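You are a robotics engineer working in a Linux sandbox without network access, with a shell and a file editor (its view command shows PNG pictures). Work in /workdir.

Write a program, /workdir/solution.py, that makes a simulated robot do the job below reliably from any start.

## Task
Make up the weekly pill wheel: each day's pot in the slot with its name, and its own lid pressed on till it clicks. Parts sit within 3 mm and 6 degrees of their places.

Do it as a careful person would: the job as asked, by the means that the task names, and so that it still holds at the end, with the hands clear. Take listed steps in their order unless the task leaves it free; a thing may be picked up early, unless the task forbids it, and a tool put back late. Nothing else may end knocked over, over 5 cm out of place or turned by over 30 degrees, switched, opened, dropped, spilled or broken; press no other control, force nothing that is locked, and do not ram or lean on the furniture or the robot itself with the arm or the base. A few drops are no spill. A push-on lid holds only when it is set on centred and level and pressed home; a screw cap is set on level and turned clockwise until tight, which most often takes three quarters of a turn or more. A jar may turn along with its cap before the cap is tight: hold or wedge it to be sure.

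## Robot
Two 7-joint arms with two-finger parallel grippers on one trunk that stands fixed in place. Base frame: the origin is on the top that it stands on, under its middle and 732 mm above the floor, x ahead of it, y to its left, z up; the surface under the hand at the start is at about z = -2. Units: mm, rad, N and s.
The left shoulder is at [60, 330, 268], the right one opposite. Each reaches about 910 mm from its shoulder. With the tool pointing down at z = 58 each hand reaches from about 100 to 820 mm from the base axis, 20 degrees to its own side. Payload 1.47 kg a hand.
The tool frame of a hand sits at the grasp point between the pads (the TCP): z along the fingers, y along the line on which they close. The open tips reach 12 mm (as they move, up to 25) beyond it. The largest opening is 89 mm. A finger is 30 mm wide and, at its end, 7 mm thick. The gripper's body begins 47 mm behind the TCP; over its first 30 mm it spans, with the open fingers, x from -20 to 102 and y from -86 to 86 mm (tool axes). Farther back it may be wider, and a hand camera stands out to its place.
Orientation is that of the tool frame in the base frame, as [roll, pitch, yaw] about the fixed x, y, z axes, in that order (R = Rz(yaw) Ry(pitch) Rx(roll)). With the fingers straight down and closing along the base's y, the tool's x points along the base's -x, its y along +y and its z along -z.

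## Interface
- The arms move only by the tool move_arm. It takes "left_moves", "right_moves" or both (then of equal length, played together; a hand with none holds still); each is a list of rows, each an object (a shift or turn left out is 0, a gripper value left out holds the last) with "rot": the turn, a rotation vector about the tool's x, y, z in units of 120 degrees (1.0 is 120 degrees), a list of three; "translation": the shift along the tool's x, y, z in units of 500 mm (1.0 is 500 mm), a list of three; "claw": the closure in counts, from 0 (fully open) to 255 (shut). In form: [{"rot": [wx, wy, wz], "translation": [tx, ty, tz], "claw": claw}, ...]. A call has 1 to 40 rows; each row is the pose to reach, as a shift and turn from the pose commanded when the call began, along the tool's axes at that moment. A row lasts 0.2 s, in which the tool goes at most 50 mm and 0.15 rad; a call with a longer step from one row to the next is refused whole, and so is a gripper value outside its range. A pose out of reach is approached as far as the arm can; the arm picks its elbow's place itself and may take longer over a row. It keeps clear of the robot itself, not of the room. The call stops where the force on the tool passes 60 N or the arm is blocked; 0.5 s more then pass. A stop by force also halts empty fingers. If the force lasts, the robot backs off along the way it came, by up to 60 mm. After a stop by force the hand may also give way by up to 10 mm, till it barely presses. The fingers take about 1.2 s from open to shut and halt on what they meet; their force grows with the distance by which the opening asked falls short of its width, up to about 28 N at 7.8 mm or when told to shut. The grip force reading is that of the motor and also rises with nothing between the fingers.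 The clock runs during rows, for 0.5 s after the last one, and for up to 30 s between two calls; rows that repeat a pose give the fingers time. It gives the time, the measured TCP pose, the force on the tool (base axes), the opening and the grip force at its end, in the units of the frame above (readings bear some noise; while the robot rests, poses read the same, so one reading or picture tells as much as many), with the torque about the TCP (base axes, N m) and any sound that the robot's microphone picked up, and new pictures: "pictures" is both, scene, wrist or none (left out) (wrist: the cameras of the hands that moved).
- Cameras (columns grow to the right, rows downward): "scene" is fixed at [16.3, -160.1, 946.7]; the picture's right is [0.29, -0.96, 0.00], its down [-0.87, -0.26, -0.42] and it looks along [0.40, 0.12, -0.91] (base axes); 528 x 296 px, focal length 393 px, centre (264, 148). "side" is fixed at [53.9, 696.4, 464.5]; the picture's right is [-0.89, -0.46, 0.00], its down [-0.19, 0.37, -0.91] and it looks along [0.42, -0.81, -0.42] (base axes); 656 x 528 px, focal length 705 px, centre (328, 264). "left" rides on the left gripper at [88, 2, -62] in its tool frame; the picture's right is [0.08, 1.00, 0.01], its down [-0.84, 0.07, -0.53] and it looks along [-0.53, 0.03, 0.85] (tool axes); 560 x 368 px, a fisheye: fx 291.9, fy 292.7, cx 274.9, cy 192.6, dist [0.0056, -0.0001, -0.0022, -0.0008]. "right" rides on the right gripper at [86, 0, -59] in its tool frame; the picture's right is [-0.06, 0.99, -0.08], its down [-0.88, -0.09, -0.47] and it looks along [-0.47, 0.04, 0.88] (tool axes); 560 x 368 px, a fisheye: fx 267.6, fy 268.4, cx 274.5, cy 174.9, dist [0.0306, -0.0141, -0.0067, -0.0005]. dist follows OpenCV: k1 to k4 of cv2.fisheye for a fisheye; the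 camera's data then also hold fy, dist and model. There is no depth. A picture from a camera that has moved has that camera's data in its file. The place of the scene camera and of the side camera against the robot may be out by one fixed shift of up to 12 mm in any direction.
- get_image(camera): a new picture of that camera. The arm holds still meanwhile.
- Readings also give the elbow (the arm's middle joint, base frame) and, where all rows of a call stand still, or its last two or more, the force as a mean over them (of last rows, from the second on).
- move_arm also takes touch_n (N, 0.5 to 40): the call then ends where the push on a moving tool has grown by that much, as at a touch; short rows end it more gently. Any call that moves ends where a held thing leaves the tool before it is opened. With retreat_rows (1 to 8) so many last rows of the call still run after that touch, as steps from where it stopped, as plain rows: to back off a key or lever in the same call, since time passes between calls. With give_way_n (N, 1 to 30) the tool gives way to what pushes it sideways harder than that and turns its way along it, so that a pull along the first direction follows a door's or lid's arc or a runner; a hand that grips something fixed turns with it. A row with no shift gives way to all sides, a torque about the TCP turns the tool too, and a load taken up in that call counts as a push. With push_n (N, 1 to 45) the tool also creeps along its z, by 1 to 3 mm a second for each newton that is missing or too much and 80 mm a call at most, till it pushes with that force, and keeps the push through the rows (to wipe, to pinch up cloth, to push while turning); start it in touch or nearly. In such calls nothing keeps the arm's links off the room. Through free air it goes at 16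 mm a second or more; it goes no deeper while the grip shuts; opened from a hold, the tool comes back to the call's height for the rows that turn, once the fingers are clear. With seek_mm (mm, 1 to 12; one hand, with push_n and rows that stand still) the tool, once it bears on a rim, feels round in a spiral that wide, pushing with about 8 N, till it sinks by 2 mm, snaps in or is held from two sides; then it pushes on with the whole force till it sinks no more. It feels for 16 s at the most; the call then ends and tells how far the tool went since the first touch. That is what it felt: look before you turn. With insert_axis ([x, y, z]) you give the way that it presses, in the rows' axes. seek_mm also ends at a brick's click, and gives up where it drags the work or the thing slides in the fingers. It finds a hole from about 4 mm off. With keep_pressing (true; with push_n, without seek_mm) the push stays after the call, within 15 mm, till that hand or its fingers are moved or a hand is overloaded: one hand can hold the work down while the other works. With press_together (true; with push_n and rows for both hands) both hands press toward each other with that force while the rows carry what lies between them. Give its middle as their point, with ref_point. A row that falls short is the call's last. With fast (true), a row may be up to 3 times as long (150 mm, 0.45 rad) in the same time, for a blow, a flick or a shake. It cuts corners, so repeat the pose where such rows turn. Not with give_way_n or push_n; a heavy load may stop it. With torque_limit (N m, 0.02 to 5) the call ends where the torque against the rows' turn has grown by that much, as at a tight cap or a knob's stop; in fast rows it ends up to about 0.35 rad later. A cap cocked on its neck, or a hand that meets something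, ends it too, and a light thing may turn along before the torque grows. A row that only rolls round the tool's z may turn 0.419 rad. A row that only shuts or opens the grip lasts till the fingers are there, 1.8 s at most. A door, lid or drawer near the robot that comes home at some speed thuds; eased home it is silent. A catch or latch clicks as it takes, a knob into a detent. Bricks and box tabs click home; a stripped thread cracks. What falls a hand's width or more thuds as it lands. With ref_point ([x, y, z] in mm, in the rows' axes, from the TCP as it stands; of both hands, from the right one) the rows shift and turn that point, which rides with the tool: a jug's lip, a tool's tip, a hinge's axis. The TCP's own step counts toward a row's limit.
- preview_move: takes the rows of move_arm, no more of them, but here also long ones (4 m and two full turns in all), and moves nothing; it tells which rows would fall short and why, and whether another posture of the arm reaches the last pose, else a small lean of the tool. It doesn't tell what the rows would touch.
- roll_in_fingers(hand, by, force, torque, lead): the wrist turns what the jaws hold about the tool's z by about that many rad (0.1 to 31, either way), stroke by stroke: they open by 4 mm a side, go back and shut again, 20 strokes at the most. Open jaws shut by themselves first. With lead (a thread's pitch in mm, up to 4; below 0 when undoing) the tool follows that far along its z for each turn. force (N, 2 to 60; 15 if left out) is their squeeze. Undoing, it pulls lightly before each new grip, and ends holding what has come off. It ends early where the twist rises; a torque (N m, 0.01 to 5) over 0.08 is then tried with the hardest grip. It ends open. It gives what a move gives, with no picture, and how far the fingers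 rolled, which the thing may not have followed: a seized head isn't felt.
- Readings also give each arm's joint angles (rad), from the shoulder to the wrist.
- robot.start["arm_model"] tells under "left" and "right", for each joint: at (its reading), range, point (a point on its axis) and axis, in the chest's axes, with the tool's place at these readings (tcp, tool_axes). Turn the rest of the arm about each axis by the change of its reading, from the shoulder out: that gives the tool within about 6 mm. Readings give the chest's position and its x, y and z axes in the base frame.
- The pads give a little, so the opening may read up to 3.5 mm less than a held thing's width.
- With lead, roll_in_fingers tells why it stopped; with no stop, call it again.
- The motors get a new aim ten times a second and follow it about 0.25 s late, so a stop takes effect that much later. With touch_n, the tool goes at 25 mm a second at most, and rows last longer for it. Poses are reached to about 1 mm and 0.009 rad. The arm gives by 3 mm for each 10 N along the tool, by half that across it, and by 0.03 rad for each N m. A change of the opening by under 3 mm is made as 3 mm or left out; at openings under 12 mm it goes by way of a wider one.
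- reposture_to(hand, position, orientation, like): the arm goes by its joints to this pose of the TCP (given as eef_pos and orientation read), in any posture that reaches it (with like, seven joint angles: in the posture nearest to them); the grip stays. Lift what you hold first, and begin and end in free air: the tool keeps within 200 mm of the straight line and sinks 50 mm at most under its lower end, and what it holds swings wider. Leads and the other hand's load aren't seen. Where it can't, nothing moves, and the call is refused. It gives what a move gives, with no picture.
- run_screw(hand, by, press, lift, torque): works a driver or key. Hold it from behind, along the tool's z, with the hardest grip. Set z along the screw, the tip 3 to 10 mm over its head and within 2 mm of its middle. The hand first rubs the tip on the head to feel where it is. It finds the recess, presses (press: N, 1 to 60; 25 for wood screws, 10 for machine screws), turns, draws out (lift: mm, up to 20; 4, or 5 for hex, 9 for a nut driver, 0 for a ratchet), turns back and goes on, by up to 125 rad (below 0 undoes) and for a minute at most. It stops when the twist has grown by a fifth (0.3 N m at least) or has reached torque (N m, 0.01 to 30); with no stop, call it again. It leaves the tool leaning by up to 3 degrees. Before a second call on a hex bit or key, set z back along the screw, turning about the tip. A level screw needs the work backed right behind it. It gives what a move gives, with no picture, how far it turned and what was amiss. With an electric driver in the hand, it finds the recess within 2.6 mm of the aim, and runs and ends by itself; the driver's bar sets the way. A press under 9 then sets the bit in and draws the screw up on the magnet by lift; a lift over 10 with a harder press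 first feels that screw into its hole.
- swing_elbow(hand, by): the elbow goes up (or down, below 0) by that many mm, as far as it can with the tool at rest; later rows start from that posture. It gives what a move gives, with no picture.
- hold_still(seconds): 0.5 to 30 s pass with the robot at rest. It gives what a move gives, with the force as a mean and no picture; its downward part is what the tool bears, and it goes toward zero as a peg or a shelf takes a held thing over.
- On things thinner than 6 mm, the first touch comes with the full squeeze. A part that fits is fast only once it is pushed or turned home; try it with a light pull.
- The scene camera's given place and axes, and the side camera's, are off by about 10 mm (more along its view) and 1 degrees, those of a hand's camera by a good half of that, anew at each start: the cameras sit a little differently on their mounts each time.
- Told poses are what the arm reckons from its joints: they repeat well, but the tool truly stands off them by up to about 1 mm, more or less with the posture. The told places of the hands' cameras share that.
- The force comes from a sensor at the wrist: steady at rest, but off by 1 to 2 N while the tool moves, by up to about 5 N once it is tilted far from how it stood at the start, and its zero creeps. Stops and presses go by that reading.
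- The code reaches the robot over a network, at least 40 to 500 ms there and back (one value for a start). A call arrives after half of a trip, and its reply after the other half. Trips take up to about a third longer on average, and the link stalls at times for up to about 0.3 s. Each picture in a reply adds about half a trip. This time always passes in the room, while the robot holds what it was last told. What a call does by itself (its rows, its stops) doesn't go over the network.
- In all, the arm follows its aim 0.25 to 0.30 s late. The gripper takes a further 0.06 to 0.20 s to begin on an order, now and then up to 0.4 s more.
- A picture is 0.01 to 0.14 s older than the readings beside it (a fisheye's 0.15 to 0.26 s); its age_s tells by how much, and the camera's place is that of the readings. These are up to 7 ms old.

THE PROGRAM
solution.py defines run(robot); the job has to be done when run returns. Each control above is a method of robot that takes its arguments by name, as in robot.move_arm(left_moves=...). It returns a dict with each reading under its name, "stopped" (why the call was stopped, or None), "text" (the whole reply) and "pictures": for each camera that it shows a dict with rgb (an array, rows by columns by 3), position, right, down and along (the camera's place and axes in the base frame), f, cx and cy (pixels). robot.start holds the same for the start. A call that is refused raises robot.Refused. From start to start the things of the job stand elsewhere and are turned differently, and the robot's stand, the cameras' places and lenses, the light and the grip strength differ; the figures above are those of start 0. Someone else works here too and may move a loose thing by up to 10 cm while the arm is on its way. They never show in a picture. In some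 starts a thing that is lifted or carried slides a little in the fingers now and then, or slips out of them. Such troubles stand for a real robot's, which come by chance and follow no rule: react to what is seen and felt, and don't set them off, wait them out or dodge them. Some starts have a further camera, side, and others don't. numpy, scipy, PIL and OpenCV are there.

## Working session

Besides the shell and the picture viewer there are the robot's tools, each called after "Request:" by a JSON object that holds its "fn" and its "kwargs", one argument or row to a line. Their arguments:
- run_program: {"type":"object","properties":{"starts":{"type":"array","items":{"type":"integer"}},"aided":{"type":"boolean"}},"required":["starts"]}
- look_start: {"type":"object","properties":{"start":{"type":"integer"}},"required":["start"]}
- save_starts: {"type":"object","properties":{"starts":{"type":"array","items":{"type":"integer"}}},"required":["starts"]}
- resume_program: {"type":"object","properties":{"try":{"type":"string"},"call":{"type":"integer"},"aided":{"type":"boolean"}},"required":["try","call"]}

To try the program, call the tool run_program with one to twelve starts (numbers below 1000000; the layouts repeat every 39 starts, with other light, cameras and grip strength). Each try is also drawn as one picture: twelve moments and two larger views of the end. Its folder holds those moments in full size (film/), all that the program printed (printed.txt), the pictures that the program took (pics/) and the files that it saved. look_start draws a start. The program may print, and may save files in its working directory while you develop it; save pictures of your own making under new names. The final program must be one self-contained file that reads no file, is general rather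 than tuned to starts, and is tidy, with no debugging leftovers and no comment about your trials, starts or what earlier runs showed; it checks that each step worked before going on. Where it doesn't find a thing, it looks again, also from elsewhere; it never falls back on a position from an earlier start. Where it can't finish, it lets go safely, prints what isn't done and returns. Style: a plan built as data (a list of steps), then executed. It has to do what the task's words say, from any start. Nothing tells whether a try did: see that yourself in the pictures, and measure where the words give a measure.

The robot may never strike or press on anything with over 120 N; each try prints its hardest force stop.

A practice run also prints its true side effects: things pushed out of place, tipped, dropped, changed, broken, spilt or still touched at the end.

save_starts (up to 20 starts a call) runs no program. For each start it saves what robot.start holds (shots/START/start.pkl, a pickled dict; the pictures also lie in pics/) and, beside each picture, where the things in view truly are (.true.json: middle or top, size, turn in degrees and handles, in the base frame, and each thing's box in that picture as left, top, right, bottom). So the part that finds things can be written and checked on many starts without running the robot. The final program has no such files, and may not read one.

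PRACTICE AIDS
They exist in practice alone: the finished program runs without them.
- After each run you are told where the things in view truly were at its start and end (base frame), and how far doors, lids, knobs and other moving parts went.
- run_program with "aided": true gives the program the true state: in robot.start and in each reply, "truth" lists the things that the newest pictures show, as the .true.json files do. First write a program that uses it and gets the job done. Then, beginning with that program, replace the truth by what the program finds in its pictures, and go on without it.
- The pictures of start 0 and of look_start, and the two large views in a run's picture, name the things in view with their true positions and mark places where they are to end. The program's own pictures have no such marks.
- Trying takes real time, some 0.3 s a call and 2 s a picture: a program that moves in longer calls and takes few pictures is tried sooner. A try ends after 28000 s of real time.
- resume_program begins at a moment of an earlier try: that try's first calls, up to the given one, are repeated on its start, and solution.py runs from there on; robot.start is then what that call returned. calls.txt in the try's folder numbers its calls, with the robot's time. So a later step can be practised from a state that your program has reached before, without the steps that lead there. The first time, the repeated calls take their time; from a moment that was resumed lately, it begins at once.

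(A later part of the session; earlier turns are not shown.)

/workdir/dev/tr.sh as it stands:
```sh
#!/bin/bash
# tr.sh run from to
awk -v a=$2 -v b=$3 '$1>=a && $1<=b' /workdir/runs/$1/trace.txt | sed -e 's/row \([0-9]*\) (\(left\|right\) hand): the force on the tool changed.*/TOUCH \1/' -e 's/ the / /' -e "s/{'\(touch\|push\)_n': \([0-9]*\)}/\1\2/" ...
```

Request:
{"fn": "run_program", "kwargs": {
  "starts": [164,165,166,167,168,169,170,171,172,173,174,175]
}}

```text
start 164: the program ran to its end; ended at 610 s after 367 calls; force stops 0; side effects: none; picture: runs/022_start164/film.png
truly, at the start (base frame, mm): pill wheel base middle [382.0, 112.0, 9.0], turned -108.0 degrees; monday pot middle [520.0, 192.0, 10.0], turned 172.0 degrees; tuesday pot middle [258.0, 285.0, 11.0], turned -105.0 degrees; wednesday pot middle [391.0, -217.0, 13.0], turned 33.0 degrees; thursday pot middle [463.0, -43.0, 13.0], turned 102.0 degrees; friday pot middle [187.0, 360.0, 8.0], turned -7.0 degrees; saturday pot middle [433.0, 255.0, 13.0], turned 39.0 degrees; sunday pot middle [452.0, 439.0, 11.0], turned -61.0 degrees; monday lid middle [358.0, 399.0, 9.0], turned 173.0 degrees; tuesday lid middle [300.0, -205.0, 9.0], turned -28.0 degrees; wednesday lid middle [457.0, -208.0, 9.0], turned 142.0 degrees; thursday lid middle [519.0, 389.0, 9.0], turned 82.0 degrees; friday lid middle [218.0, -217.0, 8.0], turned 41.0 degrees; saturday lid middle [234.0, -74.0, 9.0], turned 85.0 degrees; sunday lid middle [404.0, -87.0, 9.0], turned 180.0 degrees; saline vial middle [337.0, -348.0, 28.0], turned -94.0 degrees
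truly, at the end (base frame, mm): pill wheel base middle [383.0, 112.0, 9.0], turned -108.0 degrees; monday pot middle [344.0, 125.0, 30.0], turned -108.0 degrees; tuesday pot middle [369.0, 150.0, 30.0], turned -159.0 degrees; wednesday pot middle [403.0, 147.0, 30.0], turned 149.0 degrees; thursday pot middle [422.0, 118.0, 30.0], turned 98.0 degrees; friday pot middle [412.0, 84.0, 30.0], turned 46.0 degrees; saturday pot middle [380.0, 72.0, 30.0], turned -5.0 degrees; sunday pot middle [349.0, 91.0, 30.0], turned -56.0 degrees; monday lid middle [344.0, 125.0, 50.0], turned -108.0 degrees; tuesday lid middle [369.0, 150.0, 50.0], turned -159.0 degrees; wednesday lid middle [403.0, 147.0, 50.0], turned 149.0 degrees; thursday lid middle [422.0, 118.0, 50.0], turned 97.0 degrees; friday lid middle [412.0, 84.0, 50.0], turned 46.0 degrees; saturday lid middle [380.0, 72.0, 50.0], turned -5.0 degrees; sunday lid middle [349.0, 91.0, 50.0], turned -57.0 degrees; nose piece middle [265.0, -471.0, 19.0], turned -94.0 degrees
367 The pill wheel is made up.

start 165: the program ran to its end; ended at 570 s after 354 calls; force stops 0; side effects: none; picture: runs/022_start165/film.png
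truly, at the start (base frame, mm): pill wheel base middle [328.0, -150.0, 11.0], turned -103.0 degrees; monday pot middle [470.0, -5.0, 16.0], turned 86.0 degrees; tuesday pot middle [248.0, 53.0, 16.0], turned -90.0 degrees; wednesday pot middle [453.0, 166.0, 14.0], turned 88.0 degrees; thursday pot middle [303.0, 17.0, 16.0], turned 98.0 degrees; friday pot middle [223.0, 143.0, 14.0], turned 149.0 degrees; saturday pot middle [377.0, 33.0, 16.0], turned -98.0 degrees; sunday pot middle [519.0, 152.0, 10.0], turned 152.0 degrees; monday lid middle [274.0, -442.0, 11.0], turned -19.0 degrees; tuesday lid middle [366.0, -457.0, 11.0], turned -69.0 degrees; wednesday lid middle [262.0, -290.0, 11.0], turned -148.0 degrees; thursday lid middle [383.0, -314.0, 11.0], turned 82.0 degrees; friday lid middle [205.0, -408.0, 11.0], turned -118.0 degrees; saturday lid middle [101.0, -435.0, 7.0], turned 62.0 degrees; sunday lid middle [336.0, -293.0, 11.0], turned 52.0 degrees; pill wheel leaflet middle [577.0, -179.0, 131.0], turned -101.0 degrees
truly, at the end (base frame, mm): pill wheel base middle [328.0, -150.0, 11.0], turned -103.0 degrees; monday pot middle [289.0, -142.0, 32.0], turned -103.0 degrees; tuesday pot middle [311.0, -114.0, 32.0], turned -154.0 degrees; wednesday pot middle [345.0, -113.0, 32.0], turned 155.0 degrees; thursday pot middle [368.0, -140.0, 32.0], turned 103.0 degrees; friday pot middle [360.0, -175.0, 32.0], turned 52.0 degrees; saturday pot middle [328.0, -189.0, 32.0], turned 0.0 degrees; sunday pot middle [297.0, -175.0, 32.0], turned -51.0 degrees; monday lid middle [289.0, -142.0, 52.0], turned -103.0 degrees; tuesday lid middle [311.0, -114.0, 52.0], turned -155.0 degrees; wednesday lid middle [345.0, -113.0, 52.0], turned 155.0 degrees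; thursday lid middle [368.0, -140.0, 52.0], turned 103.0 degrees; friday lid middle [360.0, -175.0, 52.0], turned 52.0 degrees; saturday lid middle [328.0, -189.0, 52.0], turned 0.0 degrees; sunday lid middle [297.0, -175.0, 52.0], turned -51.0 degrees; saline vial middle [214.0, -591.0, 31.0], turned -95.0 degrees
354 The pill wheel is made up.

start 166: the program ran to its end; ended at 616 s after 380 calls; force stops 0; side effects: none; picture: runs/022_start166/film.png
truly, at the start (base frame, mm): pill wheel base middle [359.0, 82.0, 15.0], turned -106.0 degrees; monday pot middle [488.0, 405.0, 17.0], turned -82.0 degrees; tuesday pot middle [574.0, 351.0, 20.0], turned -158.0 degrees; wednesday pot middle [380.0, 235.0, 20.0], turned -15.0 degrees; thursday pot middle [517.0, 202.0, 20.0], turned -176.0 degrees; friday pot middle [288.0, 357.0, 20.0], turned 99.0 degrees; saturday pot middle [454.0, 203.0, 20.0], turned 0.0 degrees; sunday pot middle [396.0, 372.0, 20.0], turned 88.0 degrees; monday lid middle [388.0, -245.0, 15.0], turned 19.0 degrees; tuesday lid middle [265.0, -248.0, 9.0], turned -156.0 degrees; wednesday lid middle [227.0, -39.0, 15.0], turned 136.0 degrees; thursday lid middle [420.0, -115.0, 15.0], turned -112.0 degrees; friday lid middle [144.0, -168.0, 12.0], turned 92.0 degrees; saturday lid middle [198.0, -154.0, 15.0], turned -105.0 degrees; sunday lid middle [353.0, -98.0, 15.0], turned -97.0 degrees; pill wheel leaflet middle [620.0, -16.0, 130.0], turned -101.0 degrees
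truly, at the end (base frame, mm): pill wheel base middle [360.0, 83.0, 15.0], turned -106.0 degrees; monday pot middle [319.0, 96.0, 38.0], turned -106.0 degrees; tuesday pot middle [344.0, 123.0, 38.0], turned -157.0 degrees; wednesday pot middle [382.0, 120.0, 38.0], turned 151.0 degrees; thursday pot middle [404.0, 91.0, 38.0], turned 100.0 degrees; friday pot middle [393.0, 53.0, 38.0], turned 48.0 degrees; saturday pot middle [358.0, 40.0, 38.0], turned -3.0 degrees; sunday pot middle [326.0, 58.0, 38.0], turned -54.0 degrees; monday lid middle [319.0, 96.0, 59.0], turned -106.0 degrees; tuesday lid middle [344.0, 123.0, 59.0], turned -157.0 degrees; wednesday lid middle [382.0, 120.0, 59.0], turned 151.0 degrees; thursday lid middle [404.0, 91.0, 59.0], turned 100.0 degrees; friday lid middle [393.0, 53.0, 59.0], turned 48.0 degrees; saturday lid middle [358.0, 40.0, 59.0], turned -3.0 degrees; sunday lid middle [326.0, 58.0, 59.0], turned -54.0 degrees; saline vial middle [299.0, -484.0, 34.0], turned -93.0 degrees
380 The pill wheel is made up.

start 167: the program ran to its end; ended at 631 s after 333 calls; force stops 0; side effects: none; picture: runs/022_start167/film.png
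truly, at the start (base frame, mm): pill wheel base middle [382.0, 79.0, 15.0], turned -113.0 degrees; monday pot middle [510.0, 381.0, 20.0], turned 59.0 degrees; tuesday pot middle [308.0, 272.0, 20.0], turned -91.0 degrees; wednesday pot middle [540.0, 329.0, 20.0], turned -99.0 degrees; thursday pot middle [386.0, -70.0, 20.0], turned 36.0 degrees; friday pot middle [256.0, 389.0, 14.0], turned -163.0 degrees; saturday pot middle [436.0, 389.0, 20.0], turned 135.0 degrees; sunday pot middle [276.0, -215.0, 20.0], turned -45.0 degrees; monday lid middle [162.0, -223.0, 12.0], turned -129.0 degrees; tuesday lid middle [529.0, 193.0, 15.0], turned -81.0 degrees; wednesday lid middle [210.0, -47.0, 15.0], turned 152.0 degrees; thursday lid middle [440.0, -192.0, 15.0], turned 84.0 degrees; friday lid middle [376.0, 254.0, 15.0], turned 83.0 degrees; saturday lid middle [372.0, -195.0, 15.0], turned -159.0 degrees; sunday lid middle [186.0, -144.0, 15.0], turned -34.0 degrees; pill wheel leaflet middle [633.0, -29.0, 122.0], turned -102.0 degrees
truly, at the end (base frame, mm): pill wheel base middle [385.0, 82.0, 15.0], turned -113.0 degrees; monday pot middle [347.0, 98.0, 37.0], turned -113.0 degrees; tuesday pot middle [374.0, 122.0, 37.0], turned -164.0 degrees; wednesday pot middle [410.0, 116.0, 37.0], turned 144.0 degrees; thursday pot middle [427.0, 85.0, 37.0], turned 93.0 degrees; friday pot middle [412.0, 49.0, 37.0], turned 41.0 degrees; saturday pot middle [378.0, 41.0, 37.0], turned -10.0 degrees; sunday pot middle [348.0, 62.0, 37.0], turned -61.0 degrees; monday lid middle [347.0, 98.0, 58.0], turned -113.0 degrees; tuesday lid middle [374.0, 122.0, 58.0], turned -164.0 degrees; wednesday lid middle [410.0, 116.0, 58.0], turned 144.0 degrees; thursday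 lid middle [427.0, 85.0, 58.0], turned 93.0 degrees; friday lid middle [412.0, 49.0, 58.0], turned 41.0 degrees; saturday lid middle [378.0, 41.0, 58.0], turned -10.0 degrees; sunday lid middle [348.0, 62.0, 58.0], turned -62.0 degrees; saline vial middle [266.0, -488.0, 33.0], turned -123.0 degrees
333 The pill wheel is made up.

start 168: the program ran to its end; ended at 571 s after 325 calls; force stops 0; side effects: none; picture: runs/022_start168/film.png
truly, at the start (base frame, mm): pill wheel base middle [433.0, 259.0, 14.0], turned -118.0 degrees; monday pot middle [441.0, 83.0, 19.0], turned -6.0 degrees; tuesday pot middle [579.0, 534.0, 19.0], turned -179.0 degrees; wednesday pot middle [208.0, -6.0, 19.0], turned -51.0 degrees; thursday pot middle [488.0, 526.0, 19.0], turned 129.0 degrees; friday pot middle [268.0, 600.0, 13.0], turned 24.0 degrees; saturday pot middle [523.0, 394.0, 19.0], turned 144.0 degrees; sunday pot middle [347.0, -30.0, 19.0], turned 53.0 degrees; monday lid middle [394.0, 537.0, 14.0], turned -14.0 degrees; tuesday lid middle [298.0, 480.0, 14.0], turned -95.0 degrees; wednesday lid middle [246.0, 102.0, 14.0], turned -105.0 degrees; thursday lid middle [432.0, 422.0, 14.0], turned -81.0 degrees; friday lid middle [424.0, -90.0, 11.0], turned 141.0 degrees; saturday lid middle [285.0, -15.0, 14.0], turned -101.0 degrees; sunday lid middle [384.0, 73.0, 14.0], turned -95.0 degrees; white pot board middle [435.0, 489.0, 1.0], turned -102.0 degrees
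truly, at the end (base frame, mm): pill wheel base middle [433.0, 259.0, 14.0], turned -118.0 degrees; monday pot middle [397.0, 279.0, 36.0], turned -118.0 degrees; tuesday pot middle [426.0, 301.0, 36.0], turned -169.0 degrees; wednesday pot middle [461.0, 291.0, 36.0], turned 140.0 degrees; thursday pot middle [475.0, 259.0, 36.0], turned 88.0 degrees; friday pot middle [459.0, 226.0, 36.0], turned 37.0 degrees; saturday pot middle [423.0, 219.0, 36.0], turned -15.0 degrees; sunday pot middle [395.0, 242.0, 36.0], turned -66.0 degrees; monday lid middle [397.0, 279.0, 57.0], turned -118.0 degrees; tuesday lid middle [426.0, 301.0, 57.0], turned -169.0 degrees; wednesday lid middle [461.0, 291.0, 57.0], turned 139.0 degrees; thursday lid middle [475.0, 259.0, 57.0], turned 87.0 degrees; friday lid middle [459.0, 226.0, 57.0], turned 36.0 degrees; saturday lid middle [423.0, 219.0, 57.0], turned -15.0 degrees; sunday lid middle [395.0, 242.0, 57.0], turned -67.0 degrees; nebuliser compressor middle [255.0, -551.0, 37.0], turned -145.0 degrees
120 Trying to seat the Wednesday pot: the fingers did not get down round the Wednesday pot
325 The pill wheel is made up.

start 169: the program ran to its end; ended at 632 s after 353 calls; force stops 0; side effects: none; picture: runs/022_start169/film.png
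truly, at the start (base frame, mm): pill wheel base middle [327.0, 47.0, 18.0], turned -97.0 degrees; monday pot middle [320.0, 331.0, 23.0], turned -67.0 degrees; tuesday pot middle [487.0, -130.0, 23.0], turned 80.0 degrees; wednesday pot middle [412.0, 219.0, 23.0], turned 44.0 degrees; thursday pot middle [233.0, 351.0, 23.0], turned -43.0 degrees; friday pot middle [169.0, 229.0, 23.0], turned 145.0 degrees; saturday pot middle [340.0, 240.0, 23.0], turned -68.0 degrees; sunday pot middle [281.0, 197.0, 23.0], turned 39.0 degrees; monday lid middle [264.0, -106.0, 18.0], turned 84.0 degrees; tuesday lid middle [406.0, -213.0, 18.0], turned -91.0 degrees; wednesday lid middle [487.0, -234.0, 18.0], turned -6.0 degrees; thursday lid middle [424.0, -76.0, 18.0], turned -160.0 degrees; friday lid middle [360.0, -292.0, 11.0], turned 175.0 degrees; saturday lid middle [275.0, -235.0, 18.0], turned -81.0 degrees; sunday lid middle [381.0, 375.0, 18.0], turned 154.0 degrees; pill wheel leaflet middle [598.0, 79.0, 138.0], turned -81.0 degrees
truly, at the end (base frame, mm): pill wheel base middle [327.0, 47.0, 18.0], turned -97.0 degrees; monday pot middle [282.0, 53.0, 42.0], turned -97.0 degrees; tuesday pot middle [304.0, 87.0, 42.0], turned -148.0 degrees; wednesday pot middle [343.0, 90.0, 42.0], turned 160.0 degrees; thursday pot middle [370.0, 62.0, 42.0], turned 109.0 degrees; friday pot middle [366.0, 23.0, 42.0], turned 57.0 degrees; saturday pot middle [333.0, 2.0, 42.0], turned 6.0 degrees; sunday pot middle [295.0, 15.0, 42.0], turned -45.0 degrees; monday lid middle [282.0, 53.0, 64.0], turned -97.0 degrees; tuesday lid middle [304.0, 87.0, 64.0], turned -148.0 degrees; wednesday lid middle [343.0, 90.0, 64.0], turned 160.0 degrees; thursday lid middle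 [370.0, 62.0, 64.0], turned 109.0 degrees; friday lid middle [366.0, 23.0, 64.0], turned 57.0 degrees; saturday lid middle [333.0, 2.0, 64.0], turned 6.0 degrees; sunday lid middle [295.0, 15.0, 64.0], turned -46.0 degrees; muslin cloth middle [174.0, 498.0, 22.0], its own corners [[194.0, 510.0, 0.0], [178.0, 387.0, 0.0], [251.0, 459.0, 0.0], [156.0, 622.0, 0.0]], 25% lying open
82 Trying to seat the Monday pot: the Monday pot is not where it was seen
353 The pill wheel is made up.

start 170: the program ran to its end; ended at 1101 s after 772 calls; force stops 0; side effects: none; picture: runs/022_start170/film.png
truly, at the start (base frame, mm): pill wheel base middle [373.0, -109.0, 9.0], turned -109.0 degrees; monday pot middle [417.0, 210.0, 14.0], turned -24.0 degrees; tuesday pot middle [216.0, 61.0, 10.0], turned 42.0 degrees; wednesday pot middle [326.0, 91.0, 14.0], turned -30.0 degrees; thursday pot middle [395.0, -418.0, 14.0], turned 132.0 degrees; friday pot middle [163.0, 138.0, 8.0], turned 168.0 degrees; saturday pot middle [524.0, 205.0, 8.0], turned -93.0 degrees; sunday pot middle [298.0, -268.0, 14.0], turned -96.0 degrees; monday lid middle [481.0, 32.0, 9.0], turned 146.0 degrees; tuesday lid middle [404.0, 85.0, 9.0], turned 72.0 degrees; wednesday lid middle [192.0, -261.0, 6.0], turned 150.0 degrees; thursday lid middle [452.0, -338.0, 8.0], turned 111.0 degrees; friday lid middle [422.0, -251.0, 9.0], turned 158.0 degrees; saturday lid middle [234.0, -431.0, 5.0], turned 88.0 degrees; sunday lid middle [358.0, -273.0, 9.0], turned -88.0 degrees; grey lid board middle [324.0, -320.0, -4.0], turned -95.0 degrees
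truly, at the end (base frame, mm): pill wheel base middle [373.0, -109.0, 9.0], turned -109.0 degrees; monday pot middle [336.0, -95.0, 30.0], turned -109.0 degrees; tuesday pot middle [360.0, -70.0, 30.0], turned -160.0 degrees; wednesday pot middle [395.0, -75.0, 30.0], turned 148.0 degrees; thursday pot middle [421.0, -399.0, 14.0], turned 123.0 degrees; friday pot middle [402.0, -137.0, 30.0], turned 45.0 degrees; saturday pot middle [369.0, -148.0, 30.0], turned -6.0 degrees; sunday pot middle [340.0, -130.0, 30.0], turned -57.0 degrees; monday lid middle [336.0, -95.0, 50.0], turned -109.0 degrees; tuesday lid middle [360.0, -70.0, 50.0], turned -160.0 degrees; wednesday lid middle [395.0, -75.0, 50.0], turned 148.0 degrees; thursday lid middle [452.0, -338.0, 8.0], turned 111.0 degrees; friday lid middle [402.0, -137.0, 50.0], turned 45.0 degrees; saturday lid middle [369.0, -148.0, 50.0], turned -5.0 degrees; sunday lid middle [340.0, -130.0, 50.0], turned -57.0 degrees; jet cone middle [283.0, -532.0, 17.0], turned -105.0 degrees
t hand): the held thing left the tool; the commanded pose is now the measured one
269 Trying to seat the Thursday pot: the arm was stopped: stopped in row 3 (right hand): the held thing left the tool; the commanded pose is now the measured one
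280 Trying to seat the Friday pot: the fingers did not get down round the Friday pot
304 Trying to seat the Friday pot: the Friday pot does not sit in its slot
337 Trying to seat the Saturday pot: the fingers did not get down round the Saturday pot
512 Trying to seat the Thursday pot: the arm was stopped: stopped in row 3 (right hand): the held thing left the tool; the commanded pose is now the measured one
534 Trying to seat the Thursday pot: the arm was stopped: stopped in row 3 (right hand): the held thing left the tool; the commanded pose is now the measured one
556 Trying to seat the Thursday pot: the arm was stopped: stopped in row 4 (right hand): the held thing left the tool; the commanded pose is now the measured one
578 Trying to seat the Thursday pot: the arm was stopped: stopped in row 3 (right hand): the held thing left the tool; the commanded pose is now the measured one
600 Trying to seat the Thursday pot: the arm was stopped: stopped in row 3 (right hand): the held thing left the tool; the commanded pose is now the measured one
622 Trying to seat the Thursday pot: the arm was stopped: stopped in row 3 (right hand): the held thing left the tool; the commanded pose is now the measured one
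652 Trying to seat the Thursday pot: the arm was stopped: stopped in row 3 (right hand): the held thing left the tool; the commanded pose is now the measured one
674 Trying to seat the Thursday pot: the arm was stopped: stopped in row 3 (right hand): the held thing left the tool; the commanded pose is now the measured one
696 Trying to seat the Thursday pot: the arm was stopped: stopped in row 3 (right hand): the held thing left the tool; the commanded pose is now the measured one
718 Trying to seat the Thursday pot: the arm was stopped: stopped in row 3 (right hand): the held thing left the tool; the commanded pose is now the measured one
740 Trying to seat the Thursday pot: the arm was stopped: stopped in row 3 (right hand): the held thing left the tool; the commanded pose is now the measured one
762 Trying to seat the Thursday pot: the arm was stopped: stopped in row 3 (right hand): the held thing left the tool; the commanded pose is now the measured one
772 Not done: seat the Thursday pot; click the Thursday lid on

start 171: the program ran to its end; ended at 683 s after 377 calls; force stops 0; side effects: none; picture: runs/022_start171/film.png
truly, at the start (base frame, mm): pill wheel base middle [362.0, 46.0, 10.0], turned -85.0 degrees; monday pot middle [475.0, 266.0, 15.0], turned 118.0 degrees; tuesday pot middle [206.0, 265.0, 15.0], turned 148.0 degrees; wednesday pot middle [324.0, -227.0, 15.0], turned -88.0 degrees; thursday pot middle [287.0, 342.0, 15.0], turned 117.0 degrees; friday pot middle [200.0, 376.0, 13.0], turned 64.0 degrees; saturday pot middle [308.0, 247.0, 15.0], turned -96.0 degrees; sunday pot middle [412.0, 407.0, 12.0], turned -51.0 degrees; monday lid middle [388.0, -131.0, 11.0], turned 148.0 degrees; tuesday lid middle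 [213.0, -262.0, 5.0], turned -141.0 degrees; wednesday lid middle [257.0, -124.0, 11.0], turned -91.0 degrees; thursday lid middle [456.0, -116.0, 11.0], turned -96.0 degrees; friday lid middle [323.0, -122.0, 11.0], turned -107.0 degrees; saturday lid middle [453.0, -236.0, 11.0], turned 1.0 degrees; sunday lid middle [369.0, 211.0, 11.0], turned 5.0 degrees; pill wheel leaflet middle [632.0, -1.0, 118.0], turned -88.0 degrees
truly, at the end (base frame, mm): pill wheel base middle [363.0, 47.0, 10.0], turned -85.0 degrees; monday pot middle [324.0, 43.0, 32.0], turned -85.0 degrees; tuesday pot middle [336.0, 75.0, 32.0], turned -136.0 degrees; wednesday pot middle [369.0, 87.0, 32.0], turned 172.0 degrees; thursday pot middle [398.0, 68.0, 32.0], turned 121.0 degrees; friday pot middle [401.0, 33.0, 32.0], turned 69.0 degrees; saturday pot middle [376.0, 9.0, 32.0], turned 18.0 degrees; sunday pot middle [342.0, 12.0, 32.0], turned -33.0 degrees; monday lid middle [324.0, 43.0, 51.0], turned -85.0 degrees; tuesday lid middle [336.0, 75.0, 51.0], turned -137.0 degrees; wednesday lid middle [369.0, 87.0, 51.0], turned 172.0 degrees; thursday lid middle [398.0, 68.0, 51.0], turned 121.0 degrees; friday lid middle [401.0, 33.0, 51.0], turned 69.0 degrees; saturday lid middle [376.0, 9.0, 51.0], turned 18.0 degrees; sunday lid middle [342.0, 12.0, 51.0], turned -34.0 degrees; muslin cloth middle [253.0, 522.0, 17.0], its own corners [[273.0, 531.0, -5.0], [242.0, 411.0, -5.0], [324.0, 474.0, -5.0], [249.0, 647.0, -5.0]], 25% lying open
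297 Trying to click the Friday lid on: the Friday lid is not where it was seen
377 The pill wheel is made up.

start 172: the program ran to its end; ended at 650 s after 401 calls; force stops 0; side effects: none; picture: runs/022_start172/film.png
truly, at the start (base frame, mm): pill wheel base middle [343.0, -3.0, 18.0], turned 90.0 degrees; monday pot middle [222.0, -333.0, 22.0], turned -28.0 degrees; tuesday pot middle [167.0, 205.0, 21.0], turned 110.0 degrees; wednesday pot middle [404.0, 276.0, 22.0], turned -89.0 degrees; thursday pot middle [376.0, 345.0, 19.0], turned 0.0 degrees; friday pot middle [393.0, -152.0, 22.0], turned 131.0 degrees; saturday pot middle [281.0, -189.0, 22.0], turned -89.0 degrees; sunday pot middle [269.0, 293.0, 22.0], turned -151.0 degrees; monday lid middle [319.0, 145.0, 17.0], turned 16.0 degrees; tuesday lid middle [394.0, -336.0, 17.0], turned 50.0 degrees; wednesday lid middle [183.0, -153.0, 17.0], turned -131.0 degrees; thursday lid middle [410.0, 143.0, 17.0], turned -5.0 degrees; friday lid middle [274.0, -301.0, 17.0], turned -74.0 degrees; saturday lid middle [150.0, -290.0, 11.0], turned -88.0 degrees; sunday lid middle [193.0, 315.0, 17.0], turned 136.0 degrees; pill wheel leaflet middle [567.0, -24.0, 123.0], turned -90.0 degrees
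truly, at the end (base frame, mm): pill wheel base middle [283.0, 0.0, 18.0], turned 91.0 degrees; monday pot middle [327.0, -1.0, 41.0], turned 91.0 degrees; tuesday pot middle [312.0, -34.0, 41.0], turned 39.0 degrees; wednesday pot middle [273.0, -43.0, 41.0], turned -12.0 degrees; thursday pot middle [243.0, -19.0, 41.0], turned -64.0 degrees; friday pot middle [242.0, 19.0, 41.0], turned -115.0 degrees; saturday pot middle [273.0, 44.0, 41.0], turned -166.0 degrees; sunday pot middle [311.0, 34.0, 41.0], turned 142.0 degrees; monday lid middle [327.0, -1.0, 63.0], turned 91.0 degrees; tuesday lid middle [312.0, -34.0, 63.0], turned 39.0 degrees; wednesday lid middle [273.0, -43.0, 63.0], turned -12.0 degrees; thursday lid middle [243.0, -19.0, 63.0], turned -63.0 degrees; friday lid middle [242.0, 19.0, 63.0], turned -115.0 degrees; saturday lid middle [273.0, 44.0, 63.0], turned -166.0 degrees; sunday lid middle [311.0, 34.0, 63.0], turned 142.0 degrees; jet cone middle [265.0, -486.0, 25.0], turned -76.0 degrees
401 The pill wheel is made up.

start 173: the program ran to its end; ended at 554 s after 328 calls; force stops 0; side effects: none; picture: runs/022_start173/film.png
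truly, at the start (base frame, mm): pill wheel base middle [339.0, 16.0, 8.0], turned -102.0 degrees; monday pot middle [277.0, -257.0, 13.0], turned 89.0 degrees; tuesday pot middle [237.0, 219.0, 13.0], turned 101.0 degrees; wednesday pot middle [495.0, 190.0, 13.0], turned -6.0 degrees; thursday pot middle [288.0, 348.0, 13.0], turned -143.0 degrees; friday pot middle [336.0, 208.0, 13.0], turned 85.0 degrees; saturday pot middle [293.0, -128.0, 13.0], turned 87.0 degrees; sunday pot middle [372.0, -134.0, 13.0], turned -79.0 degrees; monday lid middle [194.0, -277.0, 8.0], turned 61.0 degrees; tuesday lid middle [408.0, -322.0, 6.0], turned 20.0 degrees; wednesday lid middle [185.0, -155.0, 6.0], turned 102.0 degrees; thursday lid middle [405.0, 171.0, 8.0], turned -12.0 degrees; friday lid middle [353.0, 317.0, 8.0], turned -89.0 degrees; saturday lid middle [421.0, 293.0, 8.0], turned 107.0 degrees; sunday lid middle [279.0, -306.0, 5.0], turned 2.0 degrees; grey lid board middle [323.0, -199.0, -5.0], turned -97.0 degrees
truly, at the end (base frame, mm): pill wheel base middle [340.0, 16.0, 8.0], turned -103.0 degrees; monday pot middle [301.0, 25.0, 29.0], turned -102.0 degrees; tuesday pot middle [323.0, 52.0, 29.0], turned -154.0 degrees; wednesday pot middle [358.0, 52.0, 29.0], turned 155.0 degrees; thursday pot middle [378.0, 25.0, 29.0], turned 103.0 degrees; friday pot middle [372.0, -8.0, 29.0], turned 52.0 degrees; saturday pot middle [339.0, -24.0, 29.0], turned 0.0 degrees; sunday pot middle [309.0, -9.0, 29.0], turned -51.0 degrees; monday lid middle [301.0, 25.0, 49.0], turned -102.0 degrees; tuesday lid middle [323.0, 52.0, 49.0], turned -154.0 degrees; wednesday lid middle [358.0, 52.0, 49.0], turned 154.0 degrees; thursday lid middle [378.0,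 25.0, 49.0], turned 103.0 degrees; friday lid middle [372.0, -8.0, 49.0], turned 51.0 degrees; saturday lid middle [339.0, -24.0, 49.0], turned 1.0 degrees; sunday lid middle [309.0, -9.0, 49.0], turned -52.0 degrees; nose piece middle [258.0, -547.0, 18.0], turned -81.0 degrees
328 The pill wheel is made up.

start 174: the program ran to its end; ended at 652 s after 331 calls; force stops 0; side effects: none; picture: runs/022_start174/film.png
truly, at the start (base frame, mm): pill wheel base middle [320.0, 159.0, 16.0], turned 0.0 degrees; monday pot middle [443.0, 441.0, 21.0], turned 112.0 degrees; tuesday pot middle [485.0, 365.0, 21.0], turned -8.0 degrees; wednesday pot middle [530.0, 441.0, 20.0], turned 107.0 degrees; thursday pot middle [260.0, 322.0, 21.0], turned -147.0 degrees; friday pot middle [174.0, 423.0, 15.0], turned -39.0 degrees; saturday pot middle [495.0, 290.0, 21.0], turned 6.0 degrees; sunday pot middle [366.0, 435.0, 21.0], turned -101.0 degrees; monday lid middle [285.0, -9.0, 16.0], turned -101.0 degrees; tuesday lid middle [269.0, -143.0, 16.0], turned 148.0 degrees; wednesday lid middle [224.0, 4.0, 16.0], turned -104.0 degrees; thursday lid middle [407.0, -33.0, 16.0], turned -109.0 degrees; friday lid middle [172.0, -161.0, 13.0], turned 21.0 degrees; saturday lid middle [203.0, -98.0, 16.0], turned -102.0 degrees; sunday lid middle [381.0, -184.0, 16.0], turned 121.0 degrees; white pot board middle [388.0, 379.0, 2.0], turned -99.0 degrees
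truly, at the end (base frame, mm): pill wheel base middle [321.0, 160.0, 16.0], turned 0.0 degrees; monday pot middle [322.0, 118.0, 38.0], turned 0.0 degrees; tuesday pot middle [289.0, 134.0, 38.0], turned -51.0 degrees; wednesday pot middle [280.0, 168.0, 38.0], turned -103.0 degrees; thursday pot middle [303.0, 197.0, 38.0], turned -154.0 degrees; friday pot middle [339.0, 197.0, 38.0], turned 154.0 degrees; saturday pot middle [361.0, 169.0, 38.0], turned 103.0 degrees; sunday pot middle [354.0, 134.0, 38.0], turned 52.0 degrees; monday lid middle [322.0, 118.0, 58.0], turned 0.0 degrees; tuesday lid middle [289.0, 134.0, 58.0], turned -51.0 degrees; wednesday lid middle [280.0, 168.0, 58.0], turned -103.0 degrees; thursday lid middle [303.0, 197.0, 58.0], turned -154.0 degrees; friday lid middle [339.0, 197.0, 58.0], turned 154.0 degrees; saturday lid middle [361.0, 169.0, 58.0], turned 103.0 degrees; sunday lid middle [354.0, 134.0, 58.0], turned 52.0 degrees; nebuliser compressor middle [244.0, -639.0, 39.0], turned -99.0 degrees
331 The pill wheel is made up.

start 175: the program ran to its end; ended at 577 s after 356 calls; force stops 0; side effects: none; picture: runs/022_start175/film.png
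truly, at the start (base frame, mm): pill wheel base middle [385.0, -36.0, 11.0], turned 176.0 degrees; monday pot middle [396.0, 256.0, 15.0], turned -80.0 degrees; tuesday pot middle [427.0, 289.0, 15.0], turned -27.0 degrees; wednesday pot middle [239.0, 139.0, 15.0], turned -152.0 degrees; thursday pot middle [328.0, -174.0, 15.0], turned -173.0 degrees; friday pot middle [342.0, -339.0, 15.0], turned -73.0 degrees; saturday pot middle [468.0, -359.0, 15.0], turned -149.0 degrees; sunday pot middle [309.0, 283.0, 15.0], turned 127.0 degrees; monday lid middle [240.0, 252.0, 10.0], turned -135.0 degrees; tuesday lid middle [504.0, -284.0, 7.0], turned -4.0 degrees; wednesday lid middle [237.0, -173.0, 10.0], turned 10.0 degrees; thursday lid middle [454.0, -210.0, 10.0], turned -100.0 degrees; friday lid middle [327.0, 147.0, 10.0], turned 84.0 degrees; saturday lid middle [238.0, -355.0, 10.0], turned 32.0 degrees; sunday lid middle [398.0, 162.0, 10.0], turned 146.0 degrees; pill wheel leaflet middle [628.0, 9.0, 128.0], turned -94.0 degrees
truly, at the end (base frame, mm): pill wheel base middle [385.0, -36.0, 11.0], turned 176.0 degrees; monday pot middle [389.0, 9.0, 34.0], turned 176.0 degrees; tuesday pot middle [421.0, -11.0, 34.0], turned 124.0 degrees; wednesday pot middle [428.0, -48.0, 34.0], turned 73.0 degrees; thursday pot middle [402.0, -76.0, 34.0], turned 22.0 degrees; friday pot middle [364.0, -75.0, 34.0], turned -30.0 degrees; saturday pot middle [342.0, -42.0, 34.0], turned -81.0 degrees; sunday pot middle [354.0, -6.0, 34.0], turned -133.0 degrees; monday lid middle [389.0, 9.0, 56.0], turned 176.0 degrees; tuesday lid middle [421.0, -11.0, 56.0], turned 124.0 degrees; wednesday lid middle [428.0, -48.0, 56.0], turned 73.0 degrees; thursday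 lid middle [402.0, -76.0, 56.0], turned 22.0 degrees; friday lid middle [364.0, -75.0, 56.0], turned -30.0 degrees; saturday lid middle [342.0, -42.0, 56.0], turned -81.0 degrees; sunday lid middle [354.0, -6.0, 56.0], turned -133.0 degrees; filter cap middle [230.0, -515.0, 12.0], turned -107.0 degrees
101 Trying to seat the Tuesday pot: the arm was stopped: stopped in row 5 (left hand): the held thing left the tool; the commanded pose is now the measured one
356 The pill wheel is made up.
```

```bash
cd /workdir && ls && wc -l src/*.py && dev/tr.sh 022_start170 130 270 170
```

```text
__pycache__
build.sh
dbuild.sh
dev
mont.py
pics
runs
shots
solution.py
src
start0
stats.py
tools_view.py
v
  226 src/10_geometry.py
  279 src/20_vision.py
  165 src/30_finding.py
  187 src/40_motion.py
  185 src/50_bench.py
  629 src/60_job.py
 1671 total
130 210  move l 1  [-0.50 -0.34 0.30] F [0.00 -0.30 -0.10] gap 0.0   
131 210  grasp right ('wall', 1, 0, 0) True [326.94 91.17 27.46] tilt 2
132 215  move r 24  [2.73 -1.11 -0.28] F [0.00 0.20 0.10] gap 5.9   
133 216  move r 1  [0.83 -0.20 -0.16] F [0.10 0.00 0.20] gap 5.9   
134 216  fit Wednesday pot [0.25 -0.46 -0.62 0.83 -1.22 1.68] 0.84 178
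136 218  fit Wednesday pot [0.12 -0.32 0.55 0.05 -0.09 -0.05] 0.81 318
136 218  fit Wednesday pot [0.08 -0.25 0.31 0.02 -0.10 -0.09] 0.80 140
137 220  move r 8 touch4 [-0.06 0.48 0.44] F [0.00 0.00 0.10] gap 5.9   
138 222  move r 1  [-0.11 0.39 0.44] F [0.20 0.20 0.20] gap 2.8   
142 229  fit Wednesday pot [-0.30 0.21 0.53 -0.08 -0.16 0.22] 0.74 105
142 229  fit Wednesday pot [-0.32 0.17 3.58 -0.13 -0.31 0.13] 0.74 105
142 229  wheel 1.1 [373.15 -108.90 14.71 0.00 0.00 161.03]
143 234  move r 19 touch4 [-0.13 -0.75 -6.54] F [0.00 -0.10 0.30] gap 2.8  TOUCH 18
143 234  left 0.5
144 235  move r 1  [-0.01 0.02 0.10] F [0.00 0.10 0.20] gap 6.8   
146 237  wheel 0.3 [373.22 -108.60 14.22 0.00 0.00 161.02]
146 237  fit Wednesday pot [0.47 0.28 -0.57 1.51 -0.00 -0.38] 0.77 178
146 237 ===== seat Thursday pot real 561
147 237  grasp right ('wall', 1, 0, 0) True [395.00 -417.69 27.30] tilt 1
149 240  fit Thursday pot [0.20 0.13 -0.04 1.28 0.66 0.16] 0.79 178
151 242  fit Thursday pot [-0.17 -0.13 0.18 -0.07 -0.16 0.07] 0.70 334
151 242  fit Thursday pot [-0.33 -0.03 0.14 -0.28 -0.63 -0.29] 0.66 156
152 244  move r 8 touch4 [0.62 -0.56 -0.51] F [0.20 0.10 0.20] gap 6.8   
153 246  move r 1  [0.46 -0.38 -0.31] F [0.20 0.10 0.20] gap 2.8   
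154 248  move r 5  [0.10 -0.56 -0.93] F [0.10 -0.10 0.00] gap 0.0  row 6 (right hand): held thing left the tool; the commanded pose is now the measured  
154 248 PRINT Trying to seat Thursday pot: the arm was stopped: stopped in row 6 (right hand): the held thing left the tool; the commanded pose is now the measured one
155 249  move r 1  [-0.03 -0.42 -0.51] F [0.20 0.00 -0.10] gap 5.9   
158 252  twisted right [ 1.8  0.8 -2.8  2.3  0.2  1.6 -0.5]
159 256  posture right True [ 0.2 -0.9 -0.6  2.3 -0.4  1.7  0.4]
161 257  move r 1  [-0.22 0.03 0.10] F [-0.10 0.00 0.10] gap 0.0   
167 261  search Thursday pot 2 [('431 -386 12 88', np.float64(0.46))]
173 267  search Thursday pot 2 [('410 -405 14 89', np.float64(0.56))]
174 267  grasp right ('corners', -1, 0, np.float64(-0.15)) False [409.69 -405.21 13.51] tilt 89
176 272  fit Thursday pot [-0.46 0.09 0.39 -0.06 0.55 0.27] 0.53 235
178 274  fit Thursday pot [0.09 -0.07 -0.11 -0.06 -0.10 0.00] 0.49 451
178 274  fit Thursday pot [0.03 -0.07 -0.08 -0.03 -0.07 0.03] 0.44 215
179 278  move r 14 touch4 [-0.06 0.04 -0.36] F [-0.80 0.60 1.60] gap 56.7  TOUCH 15
180 280  move r 1  [-0.63 -1.08 -2.70] F [-1.30 -1.10 7.60] gap 45.9   
181 281  move r 6  [1.34 0.51 39.49] F [0.10 0.20 0.00] gap 14.3  row 4 (right hand): held thing left the tool; the commanded pose is now the measured  
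181 281 PRINT Trying to seat Thursday pot: the arm was stopped: stopped in row 4 (right hand): the held thing left the tool; the commanded pose is now the measured one
182 283  move r 1  [-0.71 0.40 1.23] F [-0.10 0.10 0.10] gap 56.7   
189 291  search Thursday pot 2 [('431 -386 13 90', np.float64(0.54))]
195 296  search Thursday pot 2 [('409 -405 13 89', np.float64(0.56))]
196 296  grasp right ('corners', -1, 0, np.float64(-0.15)) False [409.30 -405.06 13.05] tilt 89
198 302  fit Thursday pot [-0.85 0.05 -0.17 0.00 -0.28 0.26] 0.53 235
200 303  fit Thursday pot [-0.11 -0.10 0.01 0.10 -0.01 0.03] 0.48 457
200 303  fit Thursday pot [-0.03 -0.06 -0.03 -0.02 0.03 -0.01] 0.44 222
201 306  move r 12 touch4 [0.10 -0.08 0.23] F [0.10 0.10 0.40] gap 57.4   
202 308  move r 1  [-0.39 -0.29 -1.62] F [-3.20 1.40 8.00] gap 46.5   
203 309  move r 6  [-0.44 0.89 43.77] F [0.00 0.30 -0.20] gap 5.6  row 3 (right hand): held thing left the tool; the commanded pose is now the measured  
203 309 PRINT Trying to seat Thursday pot: the arm was stopped: stopped in row 3 (right hand): the held thing left the tool; the commanded pose is now the measured one
204 311  move r 1  [-1.14 0.35 0.87] F [0.10 0.10 0.10] gap 56.7   
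211 318  search Thursday pot 2 [('432 -386 13 90', np.float64(0.53))]
217 324  search Thursday pot 2 [('410 -405 13 89', np.float64(0.57))]
218 324  grasp right ('corners', -1, 0, np.float64(-0.15)) False [409.55 -404.86 13.43] tilt 89
220 330  fit Thursday pot [-0.63 0.42 -0.06 0.07 0.03 0.34] 0.53 235
222 331  fit Thursday pot [0.44 -0.32 -0.21 -0.03 -0.21 -0.08] 0.45 463
222 331  fit Thursday pot [0.03 -0.18 0.27 -0.05 0.27 0.11] 0.43 225
223 335  move r 13 touch4 [-0.51 -0.25 -0.28] F [-0.10 0.20 0.90] gap 56.7  TOUCH 14
224 337  move r 1  [-0.86 -1.23 -2.25] F [-1.20 -0.60 7.20] gap 46.5   
225 338  move r 5  [-0.07 0.96 39.93] F [-0.10 0.10 0.20] gap 0.0  row 3 (right hand): held thing left the tool; the commanded pose is now the measured  
225 338 PRINT Trying to seat Thursday pot: the arm was stopped: stopped in row 3 (right hand): the held thing left the tool; the commanded pose is now the measured one
226 340  move r 1  [-1.04 -0.08 0.76] F [-0.10 0.20 0.00] gap 56.7   
233 348  search Thursday pot 2 [('431 -386 13 90', np.float64(0.53))]
239 353  search Thursday pot 2 [('409 -405 12 89', np.float64(0.55))]
240 353  grasp right ('corners', -1, 0, np.float64(-0.15)) False [409.04 -404.77 12.44] tilt 89
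242 359  fit Thursday pot [-1.90 0.87 0.39 0.03 0.41 0.43] 0.53 235
244 361  fit Thursday pot [-0.08 -0.20 -0.09 0.29 -0.09 0.01] 0.48 450
244 361  fit Thursday pot [0.08 -0.13 -0.24 0.05 -0.10 0.08] 0.44 211
245 364  move r 13 touch4 [-0.13 -0.86 0.12] F [0.00 0.30 0.10] gap 56.7   
246 366  move r 1  [-0.74 -0.98 -1.90] F [-2.10 1.10 7.90] gap 45.9   
247 367  move r 5  [-0.01 -0.40 40.22] F [0.10 0.20 -0.10] gap 0.0  row 3 (right hand): held thing left the tool; the commanded pose is now the measured  
247 367 PRINT Trying to seat Thursday pot: the arm was stopped: stopped in row 3 (right hand): the held thing left the tool; the commanded pose is now the measured one
248 369  move r 1  [-0.57 0.40 1.20] F [0.10 0.20 -0.10] gap 56.7   
255 376  search Thursday pot 2 [('431 -386 13 90', np.float64(0.53))]
261 382  search Thursday pot 2 [('410 -405 13 89', np.float64(0.56))]
262 382  grasp right ('corners', -1, 0, np.float64(-0.15)) False [409.57 -405.16 12.79] tilt 89
264 388  fit Thursday pot [-1.20 0.60 0.50 -0.15 -0.05 0.12] 0.53 235
266 389  fit Thursday pot [-0.48 -0.15 0.05 0.26 -0.47 0.11] 0.48 450
266 389  fit Thursday pot [0.11 -0.06 -0.30 0.06 0.22 0.03] 0.44 215
267 393  move r 13 touch4 [-0.54 -0.14 0.28] F [0.00 0.30 0.10] gap 56.7   
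268 395  move r 1  [-0.81 -0.99 -1.20] F [-1.70 0.00 7.70] gap 46.5   
269 396  move r 5  [-0.05 0.18 40.30] F [-0.20 0.50 -0.10] gap 2.5  row 3 (right hand): held thing left the tool; the commanded pose is now the measured  
269 396 PRINT Trying to seat Thursday pot: the arm was stopped: stopped in row 3 (right hand): the held thing left the tool; the commanded pose is now the measured one
269 396 ===== seat Friday pot real 813
270 398  move r 1  [-1.20 -0.20 0.68] F [0.00 0.30 -0.10] gap 56.7   
```

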